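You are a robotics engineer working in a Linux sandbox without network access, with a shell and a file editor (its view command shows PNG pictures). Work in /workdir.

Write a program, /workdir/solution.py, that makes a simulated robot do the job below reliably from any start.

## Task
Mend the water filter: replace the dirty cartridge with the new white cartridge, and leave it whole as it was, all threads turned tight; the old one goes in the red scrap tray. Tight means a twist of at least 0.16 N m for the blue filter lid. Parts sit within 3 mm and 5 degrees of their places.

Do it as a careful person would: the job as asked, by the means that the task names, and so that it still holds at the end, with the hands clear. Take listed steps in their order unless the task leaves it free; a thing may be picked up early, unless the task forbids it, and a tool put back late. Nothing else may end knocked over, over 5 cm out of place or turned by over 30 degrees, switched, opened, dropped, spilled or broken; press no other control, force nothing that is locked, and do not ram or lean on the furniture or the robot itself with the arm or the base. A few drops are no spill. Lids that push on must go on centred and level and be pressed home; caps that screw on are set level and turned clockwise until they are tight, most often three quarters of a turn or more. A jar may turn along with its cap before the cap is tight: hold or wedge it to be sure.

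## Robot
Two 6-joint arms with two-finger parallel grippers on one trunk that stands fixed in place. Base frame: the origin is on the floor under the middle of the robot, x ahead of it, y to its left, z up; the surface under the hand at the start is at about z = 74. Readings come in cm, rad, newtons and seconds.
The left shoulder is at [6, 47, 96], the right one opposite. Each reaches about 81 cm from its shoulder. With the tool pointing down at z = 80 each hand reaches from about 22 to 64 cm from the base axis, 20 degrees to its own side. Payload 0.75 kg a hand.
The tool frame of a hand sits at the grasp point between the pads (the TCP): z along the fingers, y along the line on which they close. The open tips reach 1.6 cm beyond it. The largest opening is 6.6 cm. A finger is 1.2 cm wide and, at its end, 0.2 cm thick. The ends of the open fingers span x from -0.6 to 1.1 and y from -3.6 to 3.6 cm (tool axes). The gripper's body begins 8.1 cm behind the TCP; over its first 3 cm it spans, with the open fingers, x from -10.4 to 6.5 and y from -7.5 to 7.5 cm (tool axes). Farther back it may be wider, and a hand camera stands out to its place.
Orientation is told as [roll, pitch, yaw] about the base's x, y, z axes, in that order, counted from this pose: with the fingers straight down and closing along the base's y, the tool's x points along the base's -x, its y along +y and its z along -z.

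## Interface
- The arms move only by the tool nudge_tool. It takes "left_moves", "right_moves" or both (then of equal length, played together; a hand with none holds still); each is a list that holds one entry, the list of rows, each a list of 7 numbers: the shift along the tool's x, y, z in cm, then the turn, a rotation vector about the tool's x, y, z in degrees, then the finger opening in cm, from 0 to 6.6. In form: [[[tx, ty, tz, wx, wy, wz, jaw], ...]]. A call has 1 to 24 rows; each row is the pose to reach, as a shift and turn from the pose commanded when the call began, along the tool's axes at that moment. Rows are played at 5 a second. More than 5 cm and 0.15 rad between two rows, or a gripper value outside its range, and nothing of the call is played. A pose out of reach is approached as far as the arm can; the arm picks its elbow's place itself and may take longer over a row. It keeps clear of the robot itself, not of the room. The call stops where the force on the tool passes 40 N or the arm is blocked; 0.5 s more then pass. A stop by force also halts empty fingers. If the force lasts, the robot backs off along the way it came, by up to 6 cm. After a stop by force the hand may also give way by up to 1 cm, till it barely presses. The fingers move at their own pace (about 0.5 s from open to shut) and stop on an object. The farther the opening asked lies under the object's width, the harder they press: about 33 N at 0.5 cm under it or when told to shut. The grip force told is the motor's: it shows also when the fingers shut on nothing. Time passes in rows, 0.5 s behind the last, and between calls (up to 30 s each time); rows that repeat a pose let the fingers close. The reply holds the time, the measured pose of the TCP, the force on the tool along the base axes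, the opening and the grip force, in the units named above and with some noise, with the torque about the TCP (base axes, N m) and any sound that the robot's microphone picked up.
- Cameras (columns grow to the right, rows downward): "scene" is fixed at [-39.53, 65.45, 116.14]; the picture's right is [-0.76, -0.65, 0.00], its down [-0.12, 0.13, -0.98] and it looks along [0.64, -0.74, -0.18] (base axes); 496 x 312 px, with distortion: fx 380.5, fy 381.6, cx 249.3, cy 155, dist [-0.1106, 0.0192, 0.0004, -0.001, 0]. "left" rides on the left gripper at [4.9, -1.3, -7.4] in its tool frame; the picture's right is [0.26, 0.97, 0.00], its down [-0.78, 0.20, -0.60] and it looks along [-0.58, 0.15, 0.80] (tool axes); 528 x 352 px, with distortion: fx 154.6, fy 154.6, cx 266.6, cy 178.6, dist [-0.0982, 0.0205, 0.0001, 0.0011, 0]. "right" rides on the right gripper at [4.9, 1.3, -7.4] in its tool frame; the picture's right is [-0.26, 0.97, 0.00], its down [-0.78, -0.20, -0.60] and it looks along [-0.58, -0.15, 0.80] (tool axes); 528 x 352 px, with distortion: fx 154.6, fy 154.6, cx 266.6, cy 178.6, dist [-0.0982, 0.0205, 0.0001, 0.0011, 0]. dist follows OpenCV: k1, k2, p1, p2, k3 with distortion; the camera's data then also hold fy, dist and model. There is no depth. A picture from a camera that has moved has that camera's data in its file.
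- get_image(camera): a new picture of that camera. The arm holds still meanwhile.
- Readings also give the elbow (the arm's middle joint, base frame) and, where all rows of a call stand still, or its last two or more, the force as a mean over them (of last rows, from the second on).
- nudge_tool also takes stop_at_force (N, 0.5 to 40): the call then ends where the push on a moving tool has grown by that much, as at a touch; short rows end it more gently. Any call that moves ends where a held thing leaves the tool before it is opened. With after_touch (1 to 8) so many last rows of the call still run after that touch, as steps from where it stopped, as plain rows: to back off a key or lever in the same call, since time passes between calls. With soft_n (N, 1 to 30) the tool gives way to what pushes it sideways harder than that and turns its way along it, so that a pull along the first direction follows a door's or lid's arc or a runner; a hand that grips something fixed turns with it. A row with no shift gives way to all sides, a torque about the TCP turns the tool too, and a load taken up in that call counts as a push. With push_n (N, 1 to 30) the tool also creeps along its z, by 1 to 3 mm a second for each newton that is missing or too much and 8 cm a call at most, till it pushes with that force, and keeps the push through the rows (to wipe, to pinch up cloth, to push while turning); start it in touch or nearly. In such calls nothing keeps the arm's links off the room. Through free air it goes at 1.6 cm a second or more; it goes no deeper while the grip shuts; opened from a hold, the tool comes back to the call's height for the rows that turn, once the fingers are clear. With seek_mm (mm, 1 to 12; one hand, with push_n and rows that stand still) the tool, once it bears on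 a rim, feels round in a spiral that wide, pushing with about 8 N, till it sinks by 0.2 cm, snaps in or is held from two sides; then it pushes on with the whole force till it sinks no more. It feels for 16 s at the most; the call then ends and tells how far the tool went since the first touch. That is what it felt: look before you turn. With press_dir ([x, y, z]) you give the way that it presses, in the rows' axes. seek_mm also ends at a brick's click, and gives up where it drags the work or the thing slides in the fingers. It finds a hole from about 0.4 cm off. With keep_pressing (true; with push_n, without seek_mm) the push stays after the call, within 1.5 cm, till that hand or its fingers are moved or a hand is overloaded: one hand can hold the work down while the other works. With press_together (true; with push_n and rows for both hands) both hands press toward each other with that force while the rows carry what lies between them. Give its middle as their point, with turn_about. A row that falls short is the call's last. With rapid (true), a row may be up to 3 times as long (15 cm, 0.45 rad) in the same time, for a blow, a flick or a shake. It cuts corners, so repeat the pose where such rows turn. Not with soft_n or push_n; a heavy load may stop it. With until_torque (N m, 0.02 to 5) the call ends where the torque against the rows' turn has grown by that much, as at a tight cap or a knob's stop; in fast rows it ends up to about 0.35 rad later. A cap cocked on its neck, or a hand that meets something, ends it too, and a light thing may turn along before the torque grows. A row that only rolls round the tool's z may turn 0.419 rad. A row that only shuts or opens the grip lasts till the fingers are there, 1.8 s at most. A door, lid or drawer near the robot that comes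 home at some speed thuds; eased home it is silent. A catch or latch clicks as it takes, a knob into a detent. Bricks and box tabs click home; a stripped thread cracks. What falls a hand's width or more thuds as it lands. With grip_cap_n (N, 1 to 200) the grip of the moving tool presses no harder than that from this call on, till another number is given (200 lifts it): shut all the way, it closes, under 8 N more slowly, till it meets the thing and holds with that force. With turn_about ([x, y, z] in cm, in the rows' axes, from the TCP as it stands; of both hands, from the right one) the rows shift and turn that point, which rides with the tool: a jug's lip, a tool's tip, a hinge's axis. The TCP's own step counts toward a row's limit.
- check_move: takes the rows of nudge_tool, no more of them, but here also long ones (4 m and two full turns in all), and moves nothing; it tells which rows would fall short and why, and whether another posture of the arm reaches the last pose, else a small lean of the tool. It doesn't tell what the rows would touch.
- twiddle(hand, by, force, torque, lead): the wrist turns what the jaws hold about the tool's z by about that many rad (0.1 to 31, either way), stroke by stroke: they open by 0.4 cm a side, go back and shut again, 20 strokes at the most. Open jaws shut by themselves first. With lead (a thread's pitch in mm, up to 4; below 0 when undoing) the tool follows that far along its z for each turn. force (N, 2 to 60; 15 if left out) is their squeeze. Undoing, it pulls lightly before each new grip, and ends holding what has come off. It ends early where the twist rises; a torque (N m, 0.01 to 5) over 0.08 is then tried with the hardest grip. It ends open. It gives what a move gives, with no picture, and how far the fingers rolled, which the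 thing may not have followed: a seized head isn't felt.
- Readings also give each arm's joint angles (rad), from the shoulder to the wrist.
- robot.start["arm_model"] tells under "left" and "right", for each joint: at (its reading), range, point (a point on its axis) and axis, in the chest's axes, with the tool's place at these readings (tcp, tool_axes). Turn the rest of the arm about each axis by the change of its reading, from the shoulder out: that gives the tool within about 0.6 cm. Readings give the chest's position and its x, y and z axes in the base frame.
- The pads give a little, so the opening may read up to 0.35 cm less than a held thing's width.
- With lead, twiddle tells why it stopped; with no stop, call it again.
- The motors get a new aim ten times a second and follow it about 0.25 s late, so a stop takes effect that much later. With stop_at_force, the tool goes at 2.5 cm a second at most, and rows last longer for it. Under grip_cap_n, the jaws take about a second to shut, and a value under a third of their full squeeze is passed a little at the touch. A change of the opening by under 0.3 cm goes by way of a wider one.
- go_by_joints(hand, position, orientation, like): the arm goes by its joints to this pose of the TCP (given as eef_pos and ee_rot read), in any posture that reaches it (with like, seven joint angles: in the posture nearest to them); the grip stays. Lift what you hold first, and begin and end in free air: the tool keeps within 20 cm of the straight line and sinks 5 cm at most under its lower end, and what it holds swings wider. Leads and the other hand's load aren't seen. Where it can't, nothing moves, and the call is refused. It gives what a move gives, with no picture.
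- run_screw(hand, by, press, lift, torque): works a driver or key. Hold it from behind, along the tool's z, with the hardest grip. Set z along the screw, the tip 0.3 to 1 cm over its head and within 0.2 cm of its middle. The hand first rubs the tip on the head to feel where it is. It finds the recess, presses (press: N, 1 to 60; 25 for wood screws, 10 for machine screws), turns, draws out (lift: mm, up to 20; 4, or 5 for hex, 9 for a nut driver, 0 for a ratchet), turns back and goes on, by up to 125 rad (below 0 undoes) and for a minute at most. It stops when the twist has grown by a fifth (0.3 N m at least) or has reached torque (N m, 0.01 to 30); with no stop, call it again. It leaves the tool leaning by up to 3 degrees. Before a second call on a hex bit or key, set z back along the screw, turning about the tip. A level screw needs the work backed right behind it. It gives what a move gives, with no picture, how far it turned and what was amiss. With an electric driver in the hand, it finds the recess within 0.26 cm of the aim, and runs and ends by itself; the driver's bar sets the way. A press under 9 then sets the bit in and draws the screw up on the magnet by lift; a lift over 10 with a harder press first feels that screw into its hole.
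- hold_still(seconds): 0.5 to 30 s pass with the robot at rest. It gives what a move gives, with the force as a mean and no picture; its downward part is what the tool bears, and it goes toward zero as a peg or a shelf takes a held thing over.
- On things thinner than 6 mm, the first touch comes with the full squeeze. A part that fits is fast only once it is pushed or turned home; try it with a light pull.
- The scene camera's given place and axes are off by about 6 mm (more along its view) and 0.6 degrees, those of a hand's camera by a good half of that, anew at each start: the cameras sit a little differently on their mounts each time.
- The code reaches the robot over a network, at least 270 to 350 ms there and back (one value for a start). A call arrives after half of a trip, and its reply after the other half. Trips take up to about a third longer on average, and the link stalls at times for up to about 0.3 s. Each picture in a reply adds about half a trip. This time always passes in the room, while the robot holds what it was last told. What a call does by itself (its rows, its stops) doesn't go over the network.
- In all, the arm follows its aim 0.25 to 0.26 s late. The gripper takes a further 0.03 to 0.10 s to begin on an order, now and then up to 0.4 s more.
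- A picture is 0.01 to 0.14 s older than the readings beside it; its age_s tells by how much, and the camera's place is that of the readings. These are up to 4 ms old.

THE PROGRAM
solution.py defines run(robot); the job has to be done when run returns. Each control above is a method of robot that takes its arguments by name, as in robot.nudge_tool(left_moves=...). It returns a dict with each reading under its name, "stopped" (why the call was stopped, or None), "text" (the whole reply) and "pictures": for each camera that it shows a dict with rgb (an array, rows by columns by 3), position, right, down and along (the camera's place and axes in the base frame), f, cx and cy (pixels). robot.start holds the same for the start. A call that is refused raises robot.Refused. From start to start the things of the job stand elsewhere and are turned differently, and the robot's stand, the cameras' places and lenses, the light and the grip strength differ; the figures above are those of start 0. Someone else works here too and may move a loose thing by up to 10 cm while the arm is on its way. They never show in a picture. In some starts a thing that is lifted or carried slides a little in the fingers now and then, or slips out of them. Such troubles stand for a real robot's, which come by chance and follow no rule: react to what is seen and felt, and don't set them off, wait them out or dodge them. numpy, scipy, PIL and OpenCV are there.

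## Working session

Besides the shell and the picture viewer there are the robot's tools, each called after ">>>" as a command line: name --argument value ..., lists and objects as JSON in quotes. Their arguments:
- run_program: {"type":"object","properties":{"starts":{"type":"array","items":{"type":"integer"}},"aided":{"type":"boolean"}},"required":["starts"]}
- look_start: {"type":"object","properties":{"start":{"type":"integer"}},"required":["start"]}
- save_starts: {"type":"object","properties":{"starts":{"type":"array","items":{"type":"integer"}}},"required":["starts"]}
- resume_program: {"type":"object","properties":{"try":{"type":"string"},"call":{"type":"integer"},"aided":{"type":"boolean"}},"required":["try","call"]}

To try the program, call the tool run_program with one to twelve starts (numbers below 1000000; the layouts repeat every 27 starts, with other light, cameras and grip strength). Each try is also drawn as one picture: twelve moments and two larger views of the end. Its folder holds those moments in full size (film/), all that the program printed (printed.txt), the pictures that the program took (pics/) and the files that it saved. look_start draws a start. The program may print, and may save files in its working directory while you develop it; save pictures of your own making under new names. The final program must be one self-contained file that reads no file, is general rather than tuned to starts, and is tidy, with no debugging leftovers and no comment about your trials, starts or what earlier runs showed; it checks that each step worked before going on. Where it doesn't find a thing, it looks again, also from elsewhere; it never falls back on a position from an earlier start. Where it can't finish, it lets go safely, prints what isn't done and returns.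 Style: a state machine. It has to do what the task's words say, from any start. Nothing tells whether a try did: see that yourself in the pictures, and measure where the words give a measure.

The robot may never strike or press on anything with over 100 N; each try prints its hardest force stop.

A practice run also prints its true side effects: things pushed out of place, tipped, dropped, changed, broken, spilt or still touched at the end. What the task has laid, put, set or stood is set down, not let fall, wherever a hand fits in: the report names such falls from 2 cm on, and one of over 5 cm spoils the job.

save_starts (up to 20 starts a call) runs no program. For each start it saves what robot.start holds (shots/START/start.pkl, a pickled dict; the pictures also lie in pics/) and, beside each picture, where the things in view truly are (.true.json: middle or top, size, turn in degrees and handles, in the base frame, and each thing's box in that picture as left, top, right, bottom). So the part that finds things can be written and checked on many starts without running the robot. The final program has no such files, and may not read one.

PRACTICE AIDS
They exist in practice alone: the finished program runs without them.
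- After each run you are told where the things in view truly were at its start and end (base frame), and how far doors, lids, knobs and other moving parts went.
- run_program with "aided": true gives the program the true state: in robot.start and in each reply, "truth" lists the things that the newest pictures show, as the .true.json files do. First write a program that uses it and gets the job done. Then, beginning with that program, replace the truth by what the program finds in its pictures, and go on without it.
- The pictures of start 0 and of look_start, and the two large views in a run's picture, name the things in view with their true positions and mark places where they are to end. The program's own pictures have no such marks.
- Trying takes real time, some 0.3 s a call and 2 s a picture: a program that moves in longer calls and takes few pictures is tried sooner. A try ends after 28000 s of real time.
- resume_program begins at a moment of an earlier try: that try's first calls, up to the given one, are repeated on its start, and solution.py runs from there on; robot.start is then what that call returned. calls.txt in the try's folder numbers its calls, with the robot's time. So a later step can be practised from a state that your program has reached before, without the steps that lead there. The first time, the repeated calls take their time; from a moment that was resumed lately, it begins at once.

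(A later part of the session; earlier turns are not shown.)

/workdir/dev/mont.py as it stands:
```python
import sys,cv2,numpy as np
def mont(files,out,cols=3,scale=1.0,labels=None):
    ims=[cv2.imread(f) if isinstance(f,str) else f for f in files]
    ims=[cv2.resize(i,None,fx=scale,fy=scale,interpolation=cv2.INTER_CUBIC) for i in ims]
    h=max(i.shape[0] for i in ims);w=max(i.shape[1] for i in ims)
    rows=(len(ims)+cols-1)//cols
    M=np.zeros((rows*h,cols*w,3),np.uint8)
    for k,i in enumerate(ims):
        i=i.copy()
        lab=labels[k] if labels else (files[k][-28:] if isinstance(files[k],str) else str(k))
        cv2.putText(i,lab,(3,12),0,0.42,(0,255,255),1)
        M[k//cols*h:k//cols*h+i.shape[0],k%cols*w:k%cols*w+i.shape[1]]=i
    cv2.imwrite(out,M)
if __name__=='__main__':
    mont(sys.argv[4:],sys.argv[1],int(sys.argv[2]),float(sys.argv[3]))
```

View /workdir/view/a.png

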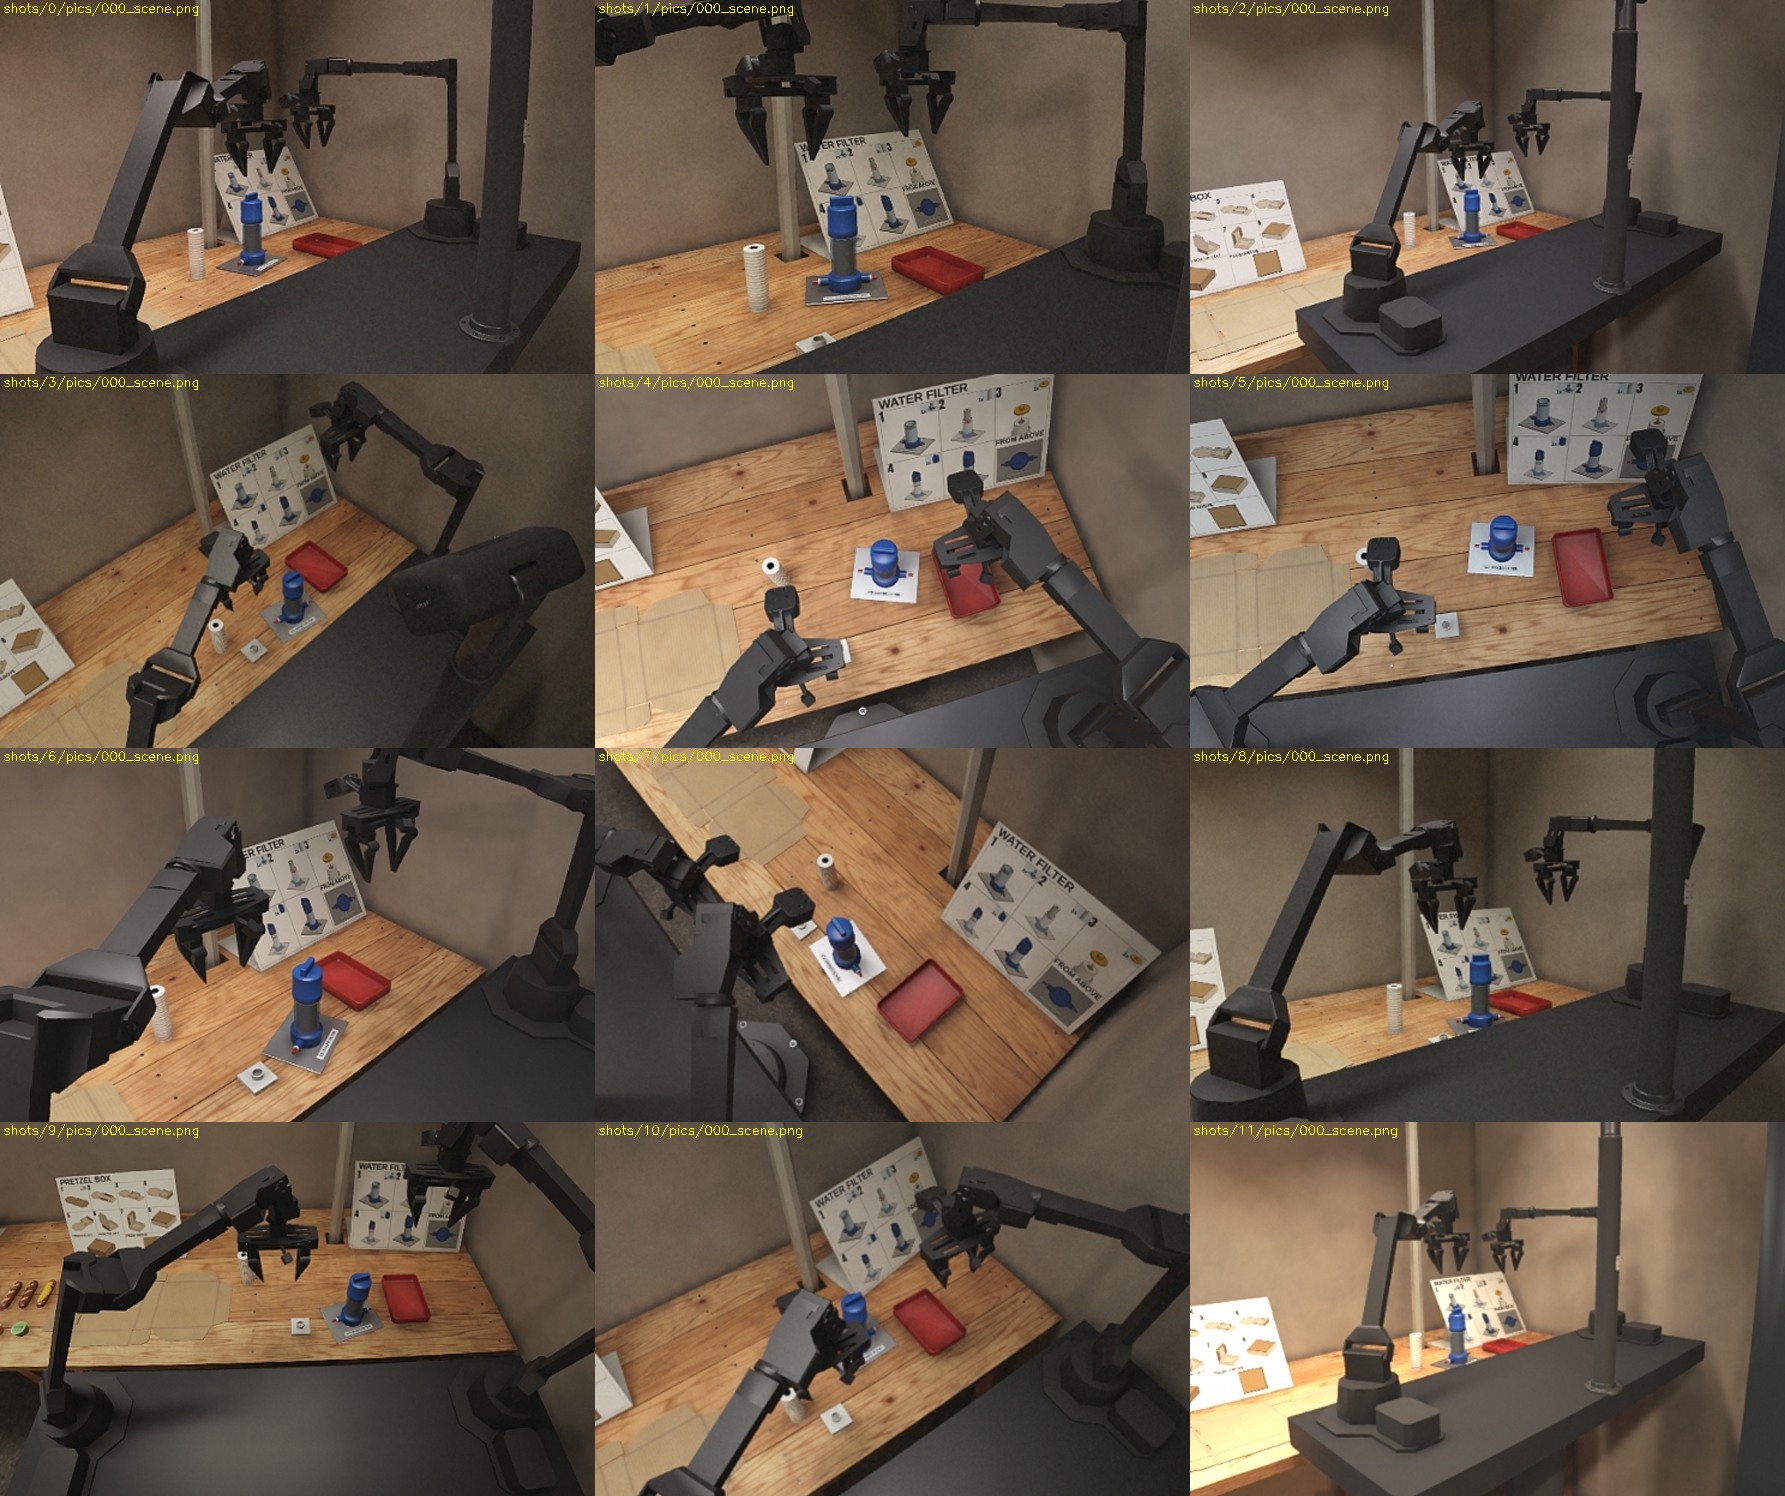

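View /workdir/view/b.png

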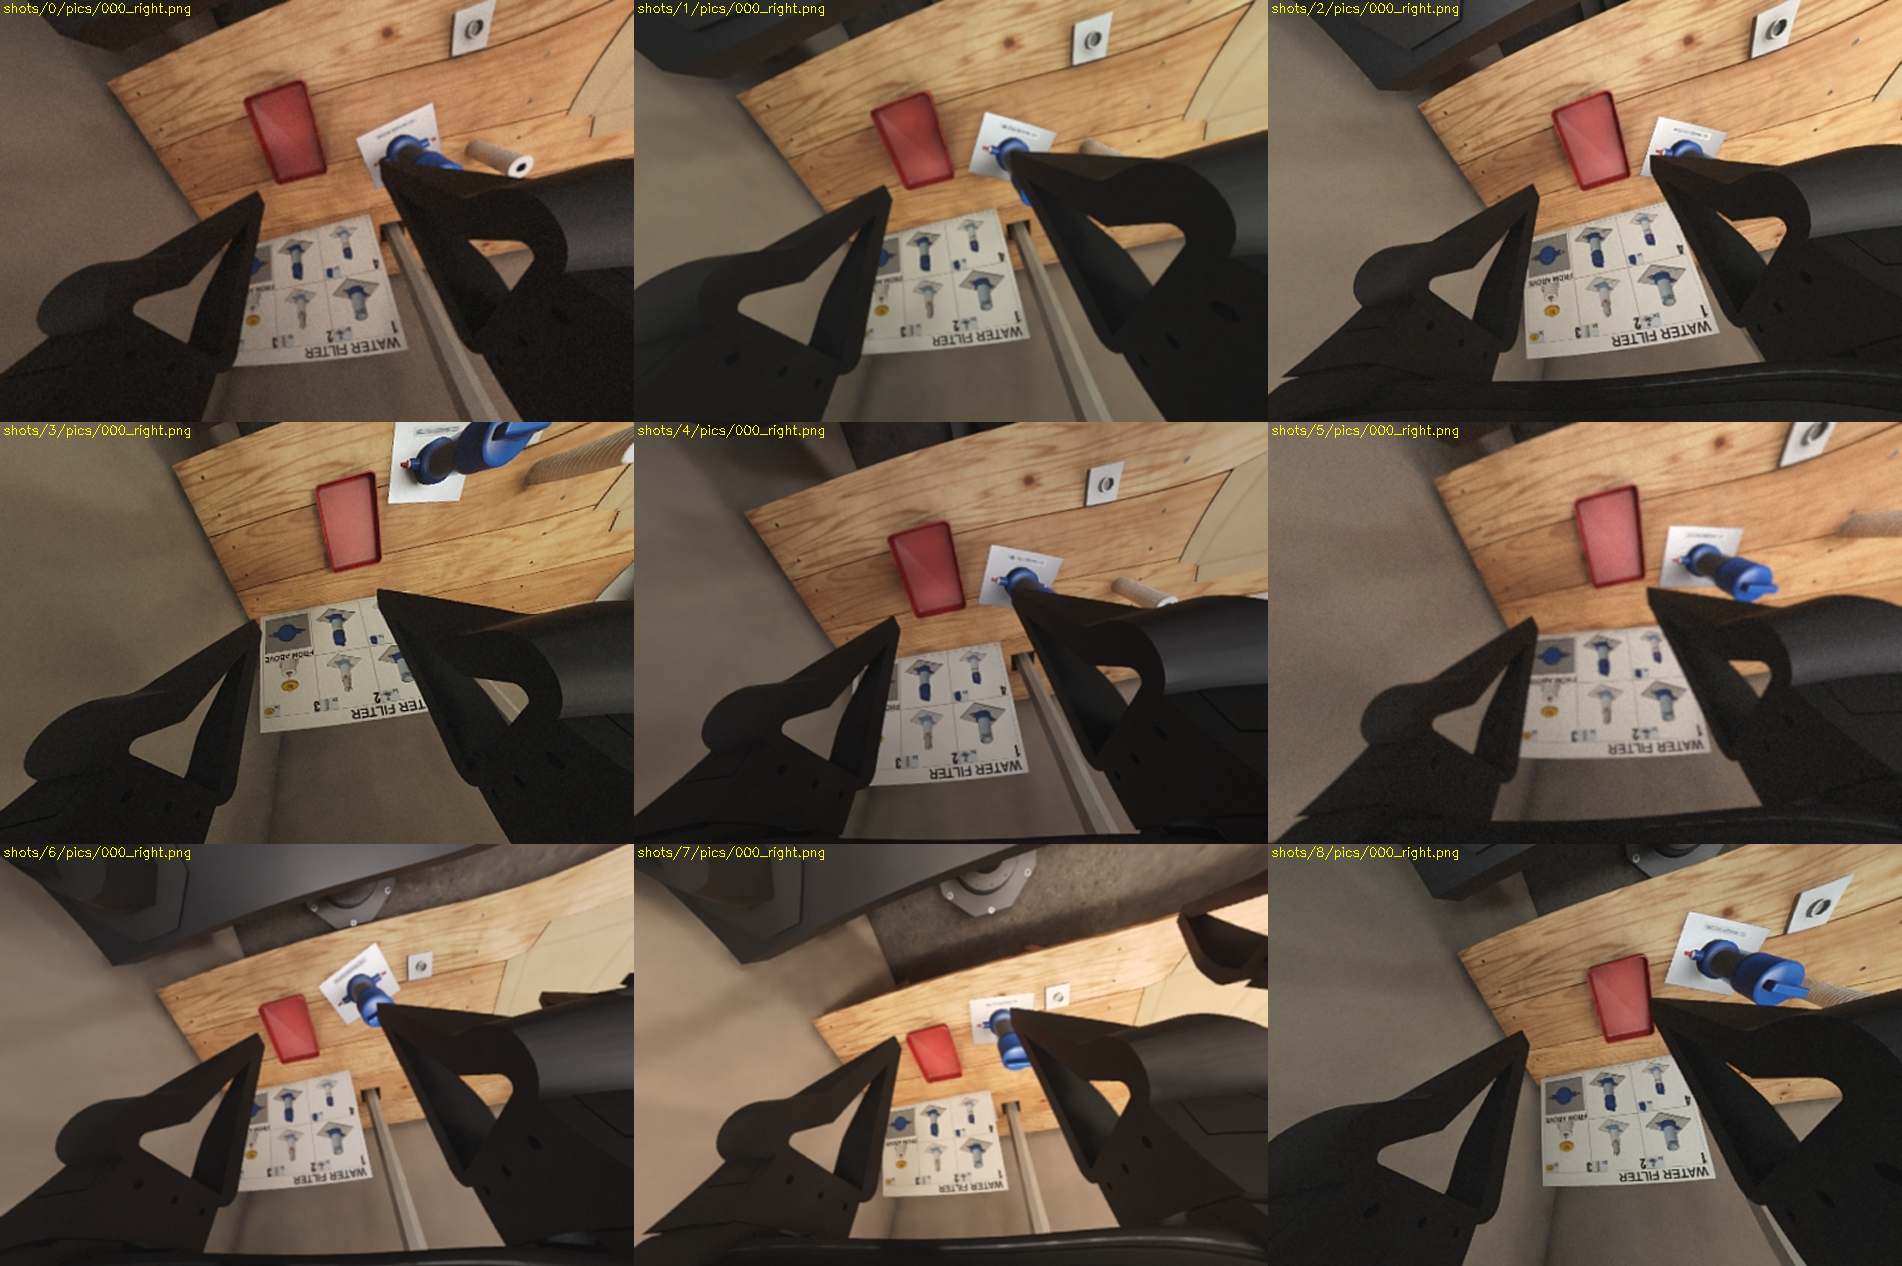

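View /workdir/view/c.png

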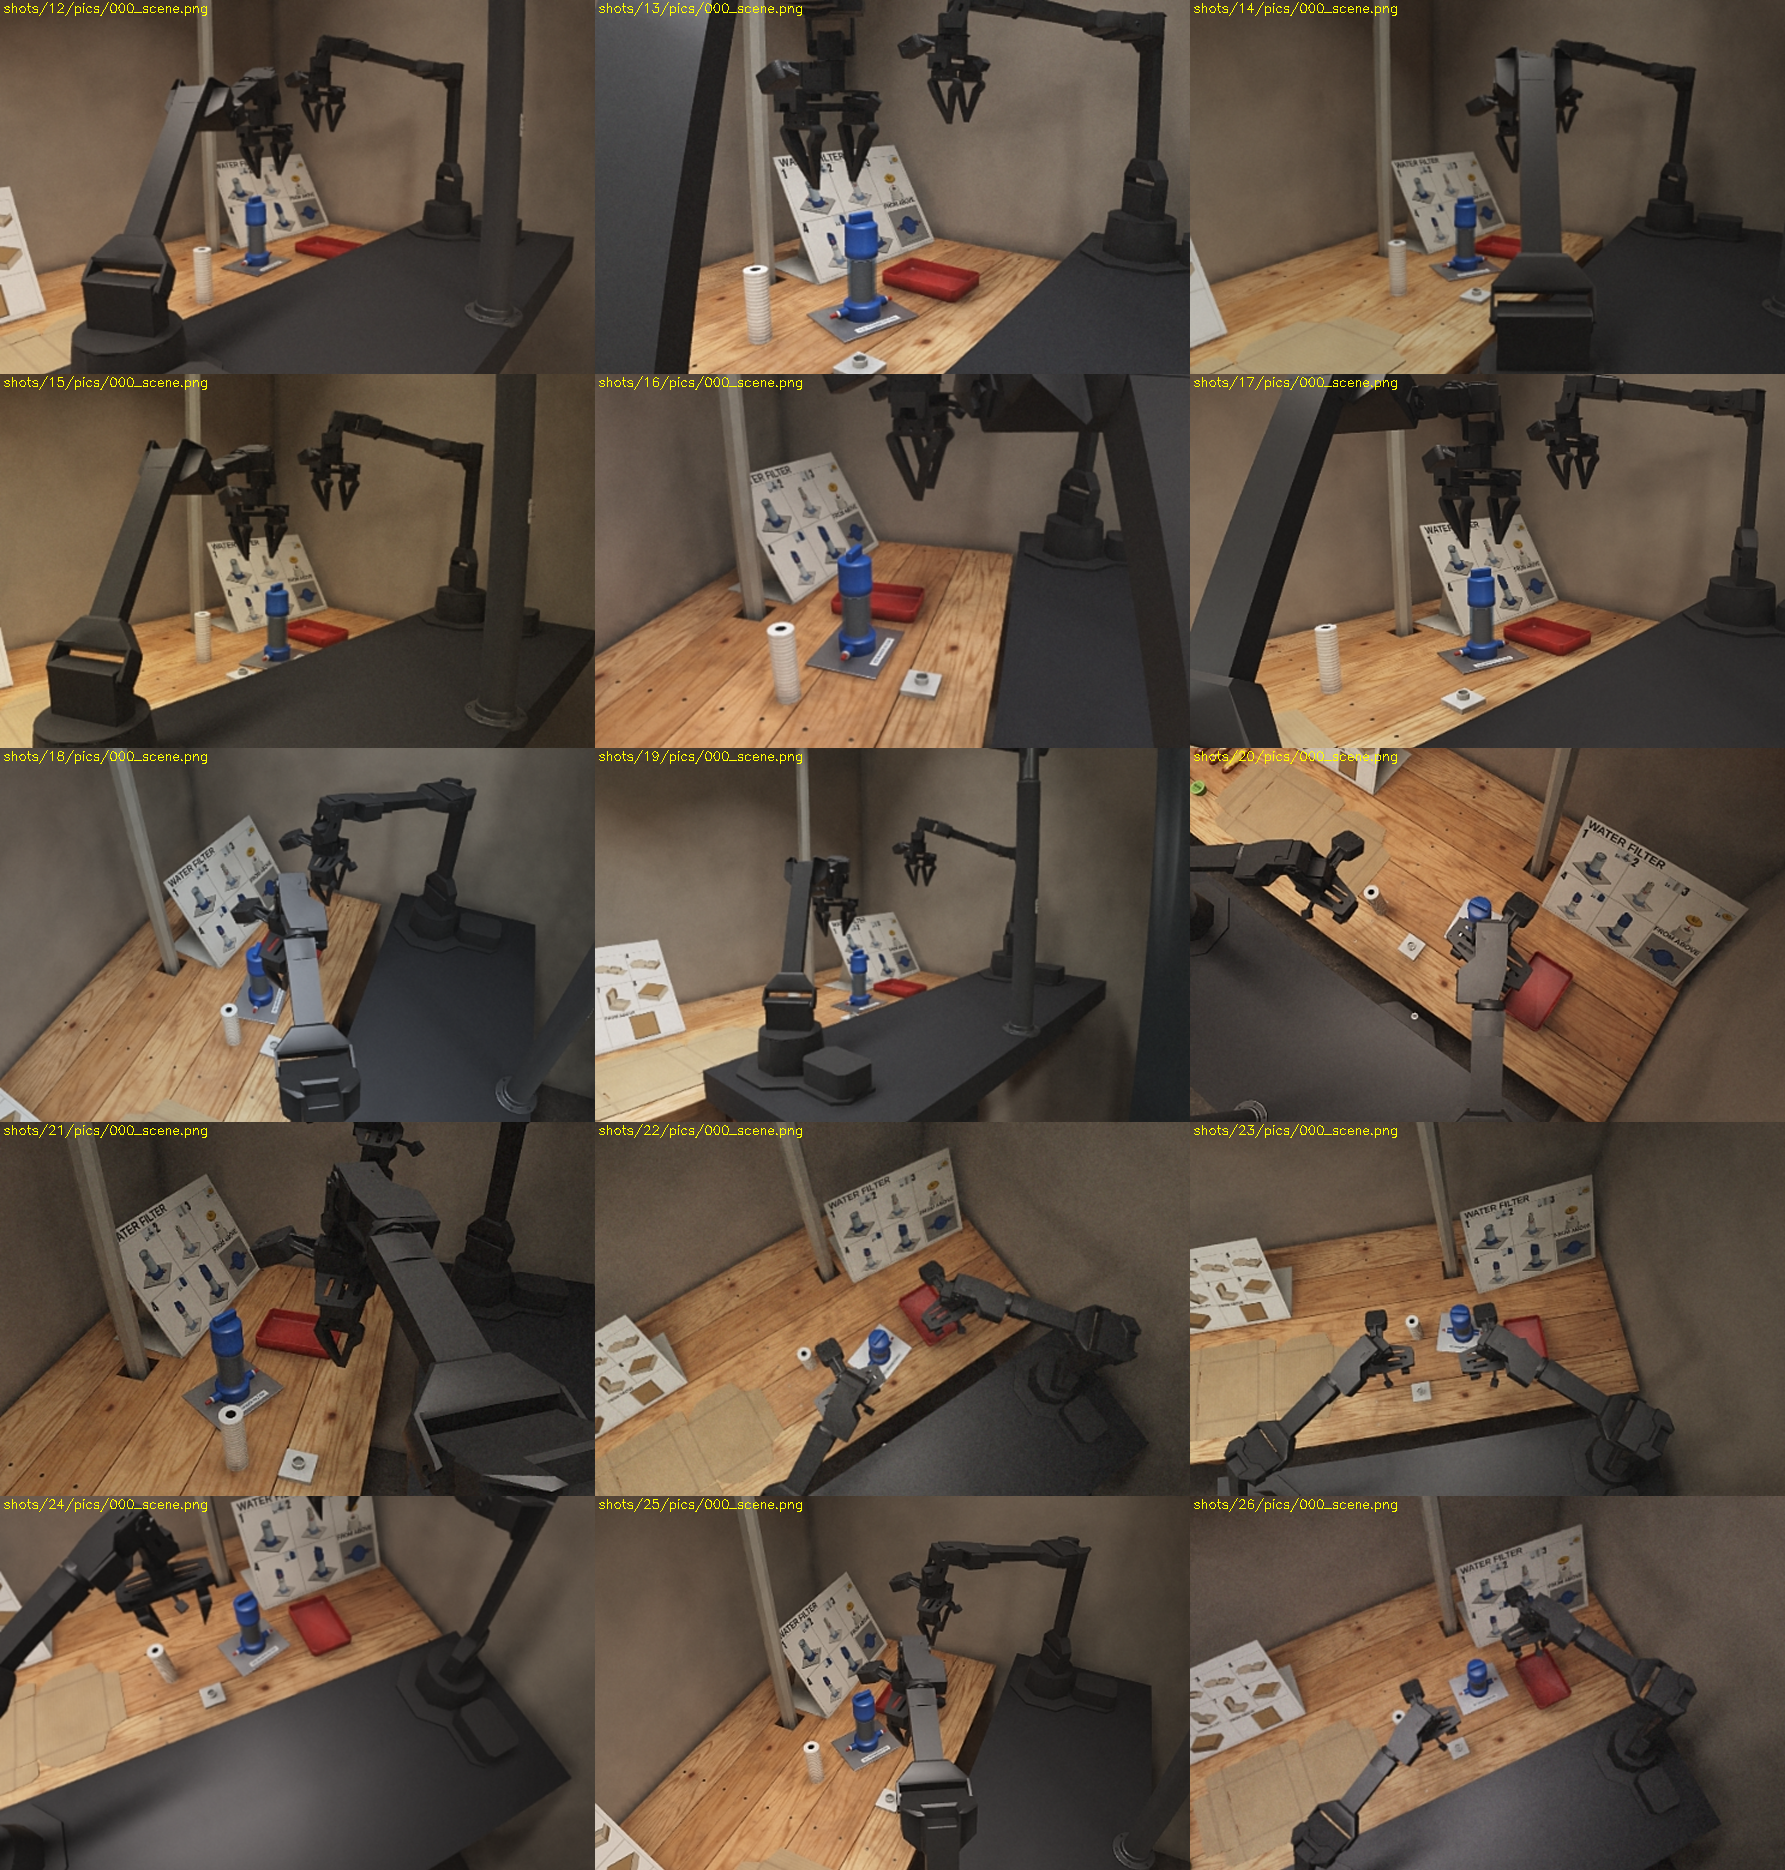

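```bash
cd /workdir; python3 - <<'E'
import cv2,numpy as np,sys
sys.path.insert(0,'dev')
from mont import mont
def crop(f,x0,y0,x1,y1,s): return cv2.resize(cv2.imread(f)[y0:y1,x0:x1],None,fx=s,fy=s,interpolation=cv2.INTER_CUBIC)
mont([crop('shots/4/pics/000_scene.png',220,0,400,130,5),crop('shots/20/pics/000_scene.png',290,55,470,195,5),crop('shots/13/pics/000_scene.png',110,165,290,312,5),crop('shots/21/pics/000_scene.png',130,150,310,312,5)],'view/a.png',2)
E
```

```text
(no output)
```

View /workdir/view/a.png

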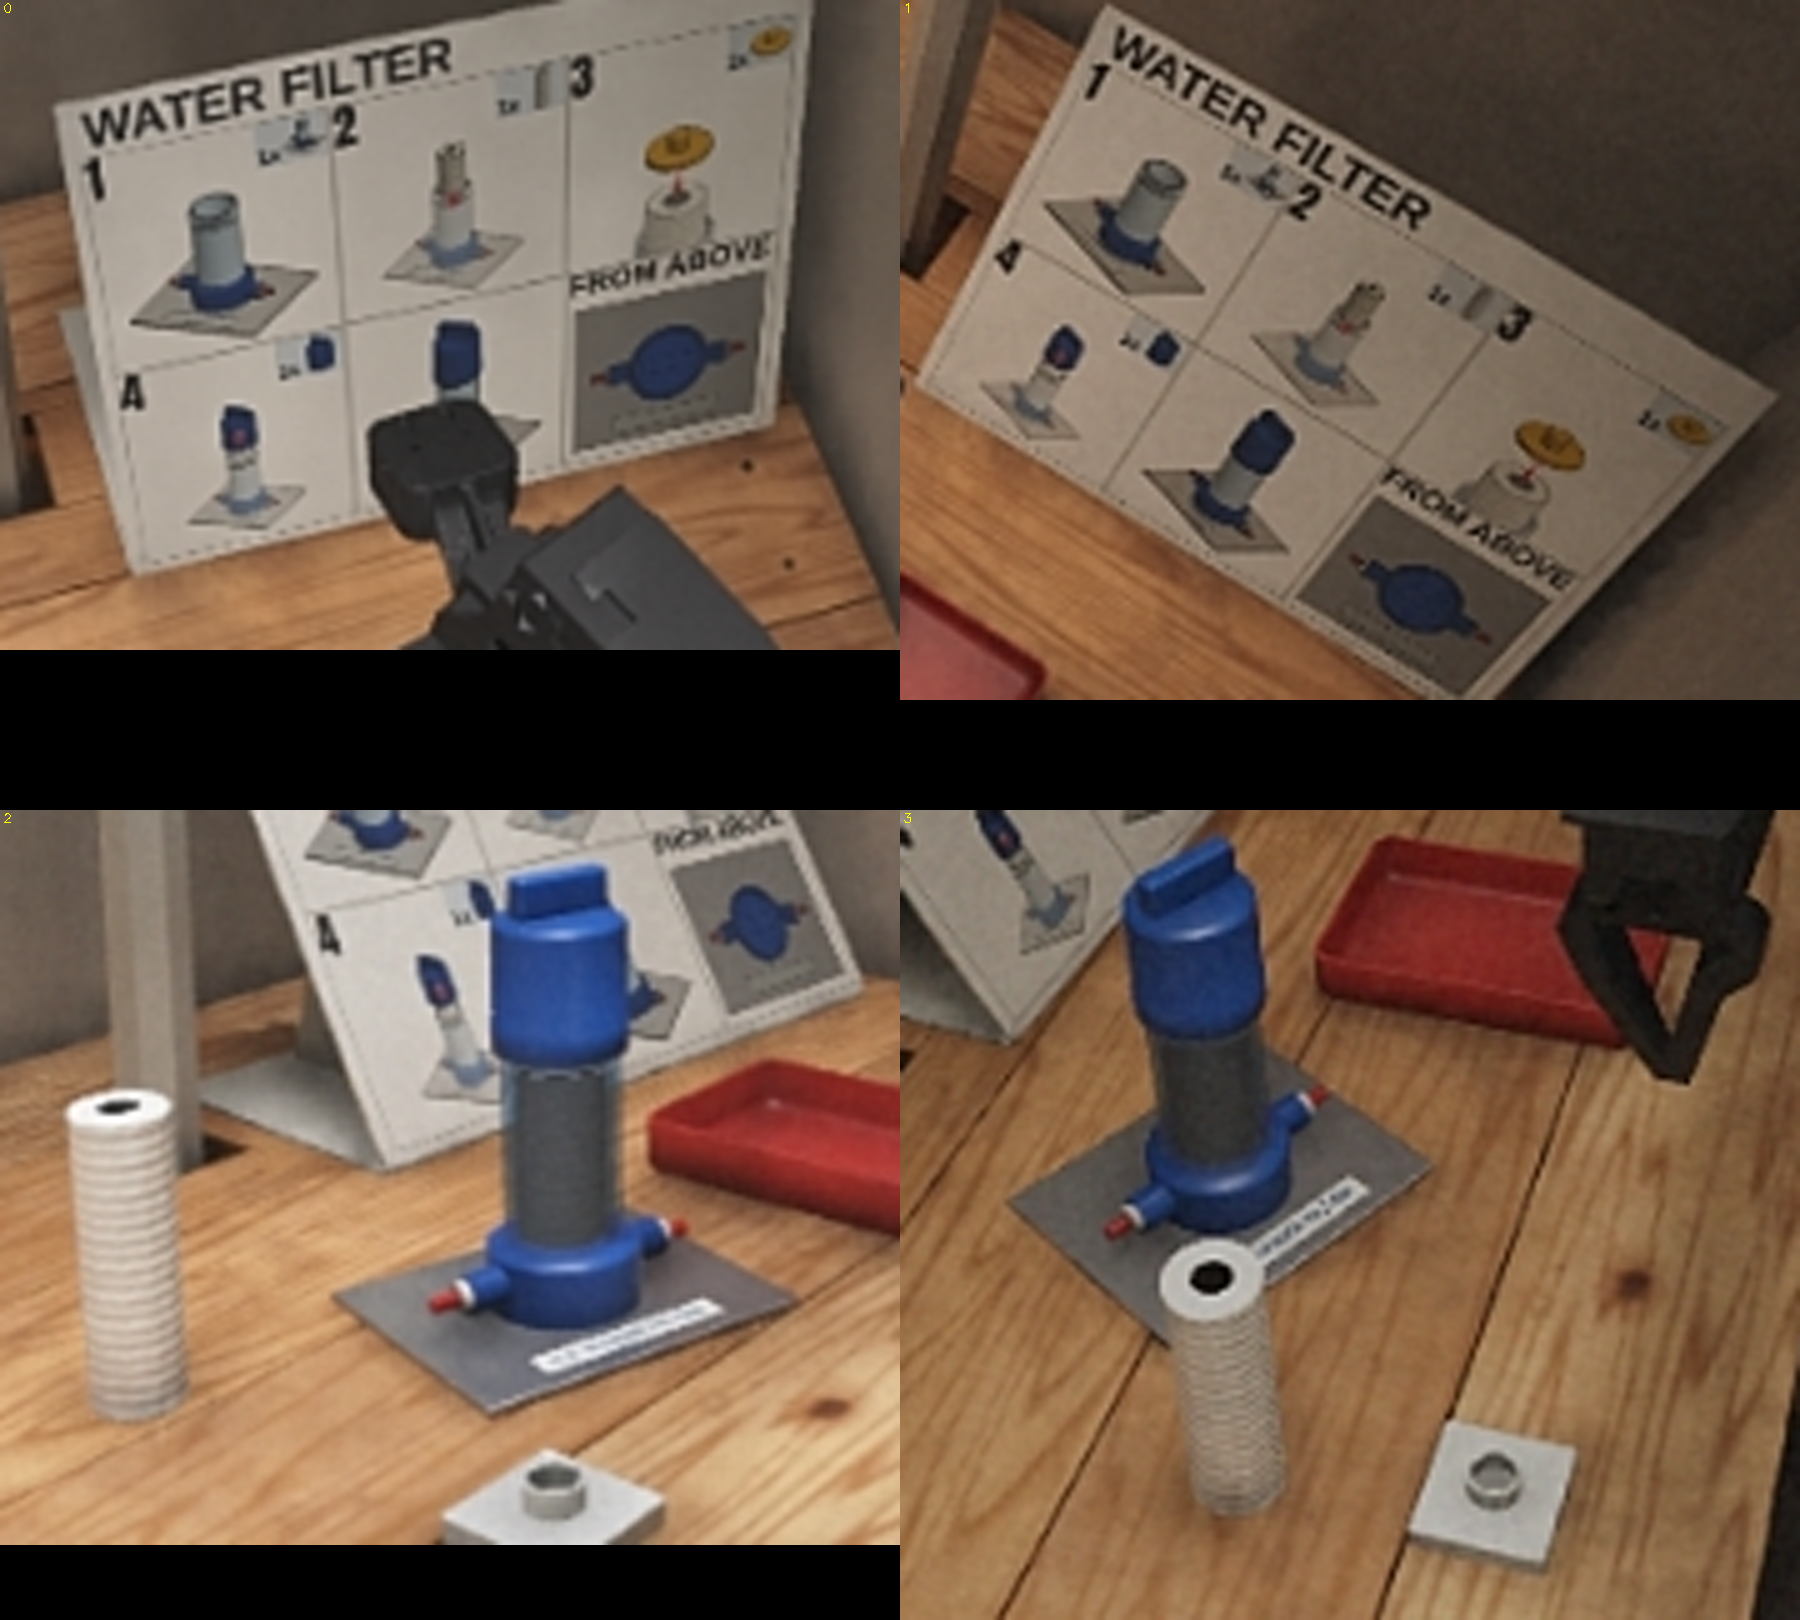

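```bash
cd /workdir; cat > dev/base.py <<'E'
import numpy as np, pickle, time, cv2
from scipy.spatial.transform import Rotation as Rot
R0=np.diag([-1.,1.,-1.])
def rpy2R(r): return Rot.from_euler('xyz',r).as_matrix()@R0
def R2rpy(R): return Rot.from_matrix(R@R0).as_euler('xyz')
LOG=[]
class Rec:
    def __init__(s,robot):
        s.r=robot; s.start=robot.start; s.Refused=robot.Refused; s.last=dict(robot.start); LOG.append(('start',{},robot.start))
    def __getattr__(s,n):
        def f(**k):
            o=getattr(s.r,n)(**k); LOG.append((n,k,o)); s.last.update(o); return o
        return f
def save(): pickle.dump(LOG,open('log.pkl','wb'))
class Arm:
    def __init__(s,r,side):
        s.r=r;s.side=side;s.p,s.R=s.read();s.jaw=6.6
    def read(s):
        return np.array(s.r.last[s.side+'_eef_pos']),rpy2R(s.r.last[s.side+'_ee_rot'])
    def go(s,p=None,R=None,jaw=None,step=3.,ang=.12,hold=0,**k):
        p=s.p if p is None else np.array(p,float);R=s.R if R is None else R
        if jaw is not None:s.jaw=jaw
        d=s.R.T@(p-s.p);w=Rot.from_matrix(s.R.T@R).as_rotvec()
        n=max(1,int(np.ceil(max(np.linalg.norm(d)/step,np.linalg.norm(w)/ang))))
        if n+hold>24:
            s.go((s.p+p)/2,s.R@Rot.from_rotvec(w/2).as_matrix(),step=step,ang=ang,**k)
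            return s.go(p,R,step=step,ang=ang,hold=hold,**k)
        rows=[[*map(float,d*i/n),*map(float,np.degrees(w)*i/n),s.jaw] for i in list(range(1,n+1))+[n]*hold]
        o=s.r.nudge_tool(**{s.side+'_moves':[rows]},**k)
        s.p,s.R=p,R
        s.show(o)
        return o
    def show(s,o):
        a=s.side
        print(len(LOG)-1,a,'t',o['clock'],'cmd',s.p.round(2),np.degrees(R2rpy(s.R)).round(1),'got',o[a+'_eef_pos'],np.degrees(o[a+'_ee_rot']).round(1),'F',o[a+'_ft_force'],o[a+'_ft_torque'],'jaw',o[a+'_opening'],o[a+'_grasp_force'],o['stopped'])
def truth(o): return {t['name']:t for t in o.get('truth',[])}
E
cat > dev/e1.py <<'E'
def run(robot):
    r=Rec(robot)
    try:
        T=truth(r.start); h=np.array(T['blue filter lid']['centre']); yaw=T['blue filter lid']['yaw']
        L=Arm(r,'left');A=Arm(r,'right')
        o=L.go([30,22,106]); print(o['text']); print(o.keys(), o['pictures'].keys())
        for z in (108,102,97.5):
            A.go([h[0],h[1],z],rpy2R([0,0,0])); o=r.get_image(camera='right')
        print(o['text']); print(o.keys(), o['pictures'].keys())
        r.get_image(camera='scene')
        for y in (-.8,-1.57,.8,1.57):
            A.go([h[0],h[1],99],rpy2R([0,0,y])); o=r.get_image(camera='right')
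        A.go([h[0],h[1],104],rpy2R([0,0,0]))
        for j in (4,2,0,6.6):
            A.go(jaw=j,hold=2); o=r.get_image(camera='right')
        o=r.check_move(right_moves=[[[0,0,-10,0,0,0,6.6],[0,0,-20,0,0,0,6.6],[-10,20,10,0,0,0,6.6],[-10,30,10,0,0,0,6.6]]]);print(o)
        A.go([48,-42,98],rpy2R([0,-1.2,0])); r.get_image(camera='right')
        A.go([58,-52,94],rpy2R([0,-1.5,0])); r.get_image(camera='right')
        A.go([48,-42,98],rpy2R([0,-1.2,0]))
    finally: save()
E
cat dev/base.py dev/e1.py > solution.py
```

```text
(no output)
```

>>> run_program --starts '[0]' --aided true

```text
start 0: the program ran to its end; ended at 44 s after 31 calls; force stops 0; side effects: none; picture: runs/003_start0/film.png
truly, at the start (base frame, cm): water filter housing middle [47.5, -15.0, 80.5], turned -78.0 degrees; white cartridge middle [50.7, 1.0, 80.1], turned -59.0 degrees; blue filter lid middle [47.5, -15.0, 89.7], turned -78.0 degrees; dirty cartridge middle [47.5, -15.0, 83.7], turned -78.0 degrees; scrap tray top [39.0, -37.0, 74.4], turned -90.0 degrees; cap holder middle [30.0, -3.0, 75.1], turned -90.0 degrees; red scrap tray middle [39.0, -37.0, 75.5], turned -90.0 degrees; brown pizza box lid flap middle [40.5, 21.2, 74.1], turned to 0.0 degrees (shut 90.0, open 0.0); brown pizza box right lid wing middle [29.2, 32.7, 74.1], turned to 0.0 degrees (shut 90.0, open 0.0); leaflet middle [73.2, -44.0, 87.3], turned -86.0 degrees
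truly, at the end (base frame, cm): water filter housing middle [47.5, -15.0, 80.5], turned -78.0 degrees; white cartridge middle [50.7, 1.0, 80.1], turned -59.0 degrees; blue filter lid middle [47.5, -15.0, 89.7], turned -78.0 degrees; dirty cartridge middle [47.5, -15.0, 83.7], turned -78.0 degrees; scrap tray top [39.0, -37.0, 74.4], turned -90.0 degrees; red scrap tray middle [39.0, -37.0, 75.5], turned -90.0 degrees; brown pizza box right lid wing middle [29.2, 32.7, 74.1], turned to 0.0 degrees (shut 90.0, open 0.0); brown pizza box lid flap middle [40.5, 21.2, 74.1], turned to 0.0 degrees (shut 90.0, open 0.0); brown pizza box lid middle [40.5, 33.0, 74.1], turned to 0.0 degrees (shut 90.0, open 0.0); leaflet middle [73.2, -44.0, 87.3], turned -86.0 degrees; brown pizza box right back ear middle [28.2, 45.4, 74.1], turned to 0.0 degrees (shut 90.0, open 0.0); brown pizza box left lid wing middle [51.8, 32.7, 74.1], turned to 0.0 degrees (shut 90.0, open 0.0); cap holder middle [30.0, -3.0, 75.1], turned -90.0 degrees; brown pizza box back wall middle [40.5, 45.3, 74.1], turned to -0.0 degrees (shut 90.0, open 0.0)
truly, parts that move: brown pizza box lid flap turns from 90 (shut) to 0 (open) degrees: 0 at the start, 0 to 0 on the way, 0 at the end; brown pizza box right lid wing turns from 90 (shut) to 0 (open) degrees: 0 at the start, 0 to 0 on the way, 0 at the end; brown pizza box lid turns from 90 (shut) to 0 (open) degrees: 0 at the start, 0 to 0 on the way, 0 at the end; brown pizza box right back ear turns from 90 (shut) to 0 (open) degrees: 0 at the start, 0 to 0 on the way, 0 at the end; brown pizza box left lid wing turns from 90 (shut) to 0 (open) degrees: 0 at the start, 0 to 0 on the way, 0 at the end; brown pizza box back wall turns from 90 (shut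) to 0 (open) degrees: -0 at the start, -0 to -0 on the way, -0 at the end
.0, 86.2]}, {'name': 'blue filter lid', 'centre': [47.5, -15.0, 89.7], 'size': [5.9, 5.9, 7.6], 'yaw': -78.0, 'tilt': 0, 'foot_top_z': [85.9, 93.5]}, {'name': 'dirty cartridge', 'centre': [47.5, -15.0, 83.7], 'size': [3.9, 3.9, 12.2], 'yaw': -78.0, 'tilt': 0, 'foot_top_z': [77.6, 89.8]}, {'name': 'scrap tray', 'top': [39.0, -37.0, 74.4], 'size': [11.4, 17.4], 'yaw': -90.0}, {'name': 'brown pizza box right lid wing', 'centre': [29.2, 32.7, 74.1], 'handles': [[27.6, 31.5, 74.1]], 'moves': 'turns', 'axis': [0.0, 1.0, 0.0], 'pivot': [31.3, 33.0, 74.1], 'now': 0.0, 'shut_open': [90.0, 0.0]}, {'name': 'brown pizza box lid flap', 'centre': [40.5, 21.2, 74.1], 'handles': [[40.5, 19.7, 74.1]], 'moves': 'turns', 'axis': [-1.0, 0.0, 0.0], 'pivot': [40.5, 23.4, 74.1], 'now': 0.0, 'shut_open': [90.0, 0.0]}, {'name': 'brown pizza box lid', 'centre': [40.5, 33.0, 74.1], 'moves': 'turns', 'axis': [-1.0, 0.0, 0.0], 'pivot': [40.5, 42.7, 74.1], 'now': 0.0, 'shut_open': [90.0, 0.0]}, {'name': 'cap holder', 'centre': [30.0, -3.0, 75.1], 'size': [5.6, 5.6, 2.3], 'yaw': -90.0, 'tilt': 0, 'foot_top_z': [74.0, 76.3]}, {'name': 'red scrap tray', 'centre': [39.0, -37.0, 75.5], 'size': [12.0, 18.0, 3.0], 'yaw': -90.0, 'tilt': 0, 'foot_top_z': [74.0, 77.0]}, {'name': 'brown pizza box right back ear', 'centre': [28.2, 45.4, 74.1], 'handles': [[28.6, 43.1, 74.1]], 'moves': 'turns', 'axis': [-1.0, 0.0, 0.0], 'pivot': [28.1, 48.3, 74.1], 'now': 0.0, 'shut_open': [90.0, 0.0]}, {'name': 'brown pizza box left lid wing', 'centre': [51.8, 32.7, 74.1], 'handles': [[53.4, 31.5, 74.1]], 'moves': 'turns', 'axis': [0.0, -1.0, 0.0], 'pivot': [49.7, 33.0, 74.1], 'now': 0.0, 'shut_open': [90.0, 0.0]}, {'name': 'brown pizza box back wall', 'centre':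 [40.5, 45.3, 74.1], 'moves': 'turns', 'axis': [-1.0, 0.0, 0.0], 'pivot': [40.5, 48.0, 74.1], 'now': -0.0, 'shut_open': [90.0, 0.0]}, {'name': 'leaflet', 'centre': [73.2, -44.0, 87.3], 'size': [42.0, 19.3, 26.5], 'yaw': -86.0, 'tilt': 0, 'foot_top_z': [74.0, 100.5]}], 'pictures': {}}
27 right t 39.6 cmd [ 48. -42.  98.] [  0.  -68.8   0. ] got [47.58, -42.69, 98.46] [  1.9 -69.5  -1.8] F [1.7, 0.6, 3.2] [0.06, 0.23, 0.06] jaw 6.59 0.1 None
29 right t 41.4 cmd [ 58. -52.  94.] [  0.  -85.9   0. ] got [50.4, -45.99, 96.6] [ -6.1 -73.6   5.9] F [-6.3, 0.6, 2.3] [0.01, 0.25, -0.04] jaw 6.59 0.1 None
31 right t 43.8 cmd [ 48. -42.  98.] [  0.  -68.8   0. ] got [41.77, -36.14, 101.35] [ -5.1 -56.3   4.3] F [-0.3, -1.8, -4.7] [0.06, -0.05, 0.09] jaw 6.59 0.1 None
```

```bash
cd /workdir; ls runs/003_start0 runs/003_start0/pics; cut -c1-900 runs/003_start0/printed.txt; cut -c1-200 runs/003_start0/calls.txt | head -8; python3 - <<'E'
import pickle
L=pickle.load(open('runs/003_start0/log.pkl','rb'))
print(L[29][2]['text'])
E
```

```text
runs/003_start0:
calls.txt
film
film.png
log.pkl
pics
printed.txt
solution.py

runs/003_start0/pics:
000_left.json
000_left.png
000_right.json
000_right.png
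000_scene.json
000_scene.png
003_right.json
003_right.png
006_right.json
006_right.png
008_right.json
008_right.png
009_scene.json
009_scene.png
011_right.json
011_right.png
014_right.json
014_right.png
017_right.json
017_right.png
019_right.json
019_right.png
023_right.json
023_right.png
025_right.json
025_right.png
028_right.json
028_right.png
030_right.json
030_right.png
034_right.json
034_right.png
036_right.json
036_right.png
1 left t 2.3 cmd [ 30.  22. 106.] [0.8 0.3 0. ] got [30.06, 21.78, 105.76] [0.9 0.9 0. ] F [5.9, -6.5, 4.1] [0.17, 0.04, 0.03] jaw 6.59 0.0 None
clock: 2.3
left_eef_pos: [30.06, 21.78, 105.76]
left_ee_rot: [0.016, 0.016, 0.0]
left_ft_force: [5.9, -6.5, 4.1]
left_ft_torque: [0.17, 0.04, 0.03]
left_opening: 6.59
left_grasp_force: 0.0
left_joint angles: [0.808, -0.021, 0.0, 1.604, 0.002, 1.581, 0.806]
left_elbow: [9.72, 43.08, 126.1]
right_eef_pos: [38.07, -29.63, 106.67]
right_ee_rot: [-0.004, 0.011, 0.002]
right_ft_force: [-0.1, 0.2, -0.8]
right_ft_torque: [-0.04, -0.07, 0.0]
right_opening: 6.59
right_grasp_force: 0.1
right_joint angles: [0.496, 0.026, 0.0, 1.518, 0.002, 1.609, 0.492]
right_elbow: [11.89, -43.8, 125.8]
left joints allow a turn about the tool's z of: [3.84, -2.269]
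chest position: [-0.01, 0.0, 96.0]
chest axes: [[1.0, 0.0, 0.0], [0.0, 1.0, 0.0], [0.0, 0.0, 1.0]]
dict_keys(['stopped', 'text', 'clock', 'left_eef_pos', 'left_ee_rot', 'left_ft_force', 'left_ft_torque', 'left_opening', 'left_grasp_force', 'left_joint angles', 'left_elbow', 'right_eef_pos', 'right_ee_rot', 'right_ft_force', 'right_ft_torque', 'right_opening', 'right_grasp_force', 'right_joint angles', 'right_elbow', "left joints allow a turn about the tool's z of", 'chest position', 'chest axes', 'truth', 'pictures']) dict_keys([])
2 right t 4.5 cmd [ 47.5 -15.  108. ] [0. 0. 0.] got [46.98, -15.95, 107.81] [-0.3  0.2  0.1] F [-4.6, -5.0, -1.1] [0.09, -0.15, 0.01] jaw 6.59 0.0 None
4 right t 6.4 cmd [ 47.5 -15.  102. ] [0. 0. 0.] got [47.24, -15.72, 100.66] [-0.9  1.   0.1] F [13.4, 9.8, 4.9] [-0.1, 0.09, 0.02] jaw 6.59 0.2 None
6 right t 8.2 cmd [ 47.5 -15.   97.5] [0. 0. 0.] got [47.05, -15.86, 96.01] [-1.1  1.3  0.1] F [12.6, 10.1, 2.6] [-0.1, 0.17, -0.01] jaw 6.59 0.0 None
taken
dict_keys(['stopped', 'text', 'taken', 'truth', 'pictures']) dict_keys(['right'])
9 right t 11.5 cmd [ 47.5 -15.   99. ] [  0.    0.  -45.8] got [46.92, -15.89, 97.23] [ -1.8   0.  -45.5] F [-2.9, -3.2, -4.7] [0.19, -0.18, 0.03] jaw 6.59 0.1 None
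11 right t 14.5 cmd [ 47.5 -15.   99. ] [  0.   0. -90.] got [46.89, -15.88, 97.41] [ -1.3  -1.2 -89.5] F [3.9, 3.5, -0.3] [-0.18, 0.12, 0.03] jaw 6.59 0.0 None
13 right t 19.9 cmd [ 47.5 -15.   99. ] [ 0.   0.  45.8] got [46.99, -15.83, 97.77] [-0.1  1.3 45.3] F [7.4, 5.7, 1.3] [-0.12, 0.25, -0.03] jaw 6.59 0.0 None
15 right t 22.7 cmd [ 47.5 -15.   99. ] [ 0.  0. 90.] got [47.0, -15.8, 97.84] [ 0.8  0.9 89.9] F [2.2, 1.3, -2.0] [0.08, -0.17, -0.03] jaw 6.59 0.1 None
17 right t 27.0 cmd [ 47.5 -15.  104. ] [0. 0. 0.] got [46.85, -15.91, 103.98] [-0.2 -0.1  0.2] F [-12.7, -10.6, -6.9] [0.15, -0.19, 0.04] jaw 6.59 0.1 None
18 right t 28.7 cmd [ 47.5 -15.  104. ] [0. 0. 0.] got [46.87, -15.88, 104.04] [-0.1 -0.1  0.2] F [-12.6, -9.3, -7.4] [0.12, -0.18, 0.01] jaw 4.0 0.1 None
20 right t 30.9 cmd [ 47.5 -15.  104. ] [0. 0. 0.] got [46.89, -15.87, 104.07] [-0.1 -0.2  0.2] F [-9.5, -6.4, -5.3] [0.06, -0.08, -0.02] jaw 2.0 0.0 None
22 right t 33.1 cmd [ 47.5 -15.  104. ] [0. 0. 0.] got [46.91, -15.85, 104.08] [-0.1 -0.2  0.2] F [-9.5, -7.3, -5.7] [0.03, -0.08, -0.01] jaw 0.0 25.9 None
24 right t 35.4 cmd [ 47.5 -15.  104. ] [0. 0. 0.] got [46.92, -15.84, 104.07] [-0.1 -0.2  0.2] F [0.8, 1.2, 3.4] [-0.09, 0.09, -0.04] jaw 6.59 0.0 None
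{'stopped': None, 'text': 'right hand would fall short: row 1, 2, 3, 4 (row 1: the arm is stretched; short by 5.9 cm and 0.0 rad; no clear posture reaches the last pose from here)', 'right hand would fall short': 'row 1, 2, 3, 4 (row 1: the arm is stretched; short by 5.9 cm and 0.0 rad; no clear posture reaches the last pose from here)', 'truth': [{'name': 'water filter housing', 'centre': [47.5, -15.0, 80.5], 'size': [16.0, 13.0, 13.0], 'yaw': -78.0, 'tilt': 0, 'foot_top_z': [74.0, 87.0]}, {'name': 'white cartridge', 'centre': [50.7, 1.0, 80.1], 'size': [3.9, 3.9, 12.2], 'yaw': -59.0, 'tilt': 0, 'foot_top_z': [74.0, 86.2]}, {'name': 'blue filter lid', 'centre': [47.5, -15.0, 89.7], 'size': [5.9, 5.9, 7.6], 'yaw': -78.0, 'tilt': 0, 'foot_top_z': [85.9, 93.5]}, {'name': 'dirty cartridge', 'centre': [47.5, -15.0, 83.7], 'size': [3.9, 3.9, 12.2], 'yaw': -78.0, 'tilt': 0, 'foot_top_z': [77.6
27 right t 39.6 cmd [ 48. -42.  98.] [  0.  -68.8   0. ] got [47.58, -42.69, 98.46] [  1.9 -69.5  -1.8] F [1.7, 0.6, 3.2] [0.06, 0.23, 0.06] jaw 6.59 0.1 None
29 right t 41.4 cmd [ 58. -52.  94.] [  0.  -85.9   0. ] got [50.4, -45.99, 96.6] [ -6.1 -73.6   5.9] F [-6.3, 0.6, 2.3] [0.01, 0.25, -0.04] jaw 6.59 0.1 None
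31 right t 43.8 cmd [ 48. -42.  98.] [  0.  -68.8   0. ] got [41.77, -36.14, 101.35] [ -5.1 -56.3   4.3] F [-0.3, -1.8, -4.7] [0.06, -0.05, 0.09] jaw 6.59 0.1 None
1 2.3 s nudge_tool
2 4.5 s nudge_tool
3 4.9 s get_image
4 6.4 s nudge_tool
5 6.7 s get_image
6 8.2 s nudge_tool
7 8.5 s get_image
8 9.1 s get_image
clock: 41.4
left_eef_pos: [30.0, 22.07, 105.89]
left_ee_rot: [0.009, 0.012, 0.002]
left_ft_force: [1.2, -1.9, 0.0]
left_ft_torque: [0.04, -0.02, 0.01]
left_opening: 6.59
left_grasp_force: 0.1
left_joint angles: [0.801, -0.035, 0.0, 1.616, 0.003, 1.576, 0.801]
left_elbow: [9.38, 43.5, 126.21]
right_eef_pos: [50.4, -45.99, 96.6]
right_ee_rot: [-0.106, -1.284, 0.103]
right_ft_force: [-6.3, 0.6, 2.3]
right_ft_torque: [0.01, 0.25, -0.04]
right_opening: 6.59
right_grasp_force: 0.1
right_joint angles: [0.045, 0.026, 0.0, 2.449, -3.054, 0.621, 3.053]
right_elbow: [12.8, -46.7, 125.8]
right hand out of reach, approached as far as the arm can: row 2 (row 2: joint 4, 6 at its end (1 is at the shoulder); short by 1.0 cm and 0.035 rad)
right joints allow a turn about the tool's z of: [0.0, -6.109]
chest position: [-0.01, 0.0, 96.0]
chest axes: [[1.0, 0.0, 0.0], [0.0, 1.0, 0.0], [0.0, 0.0, 1.0]]
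```

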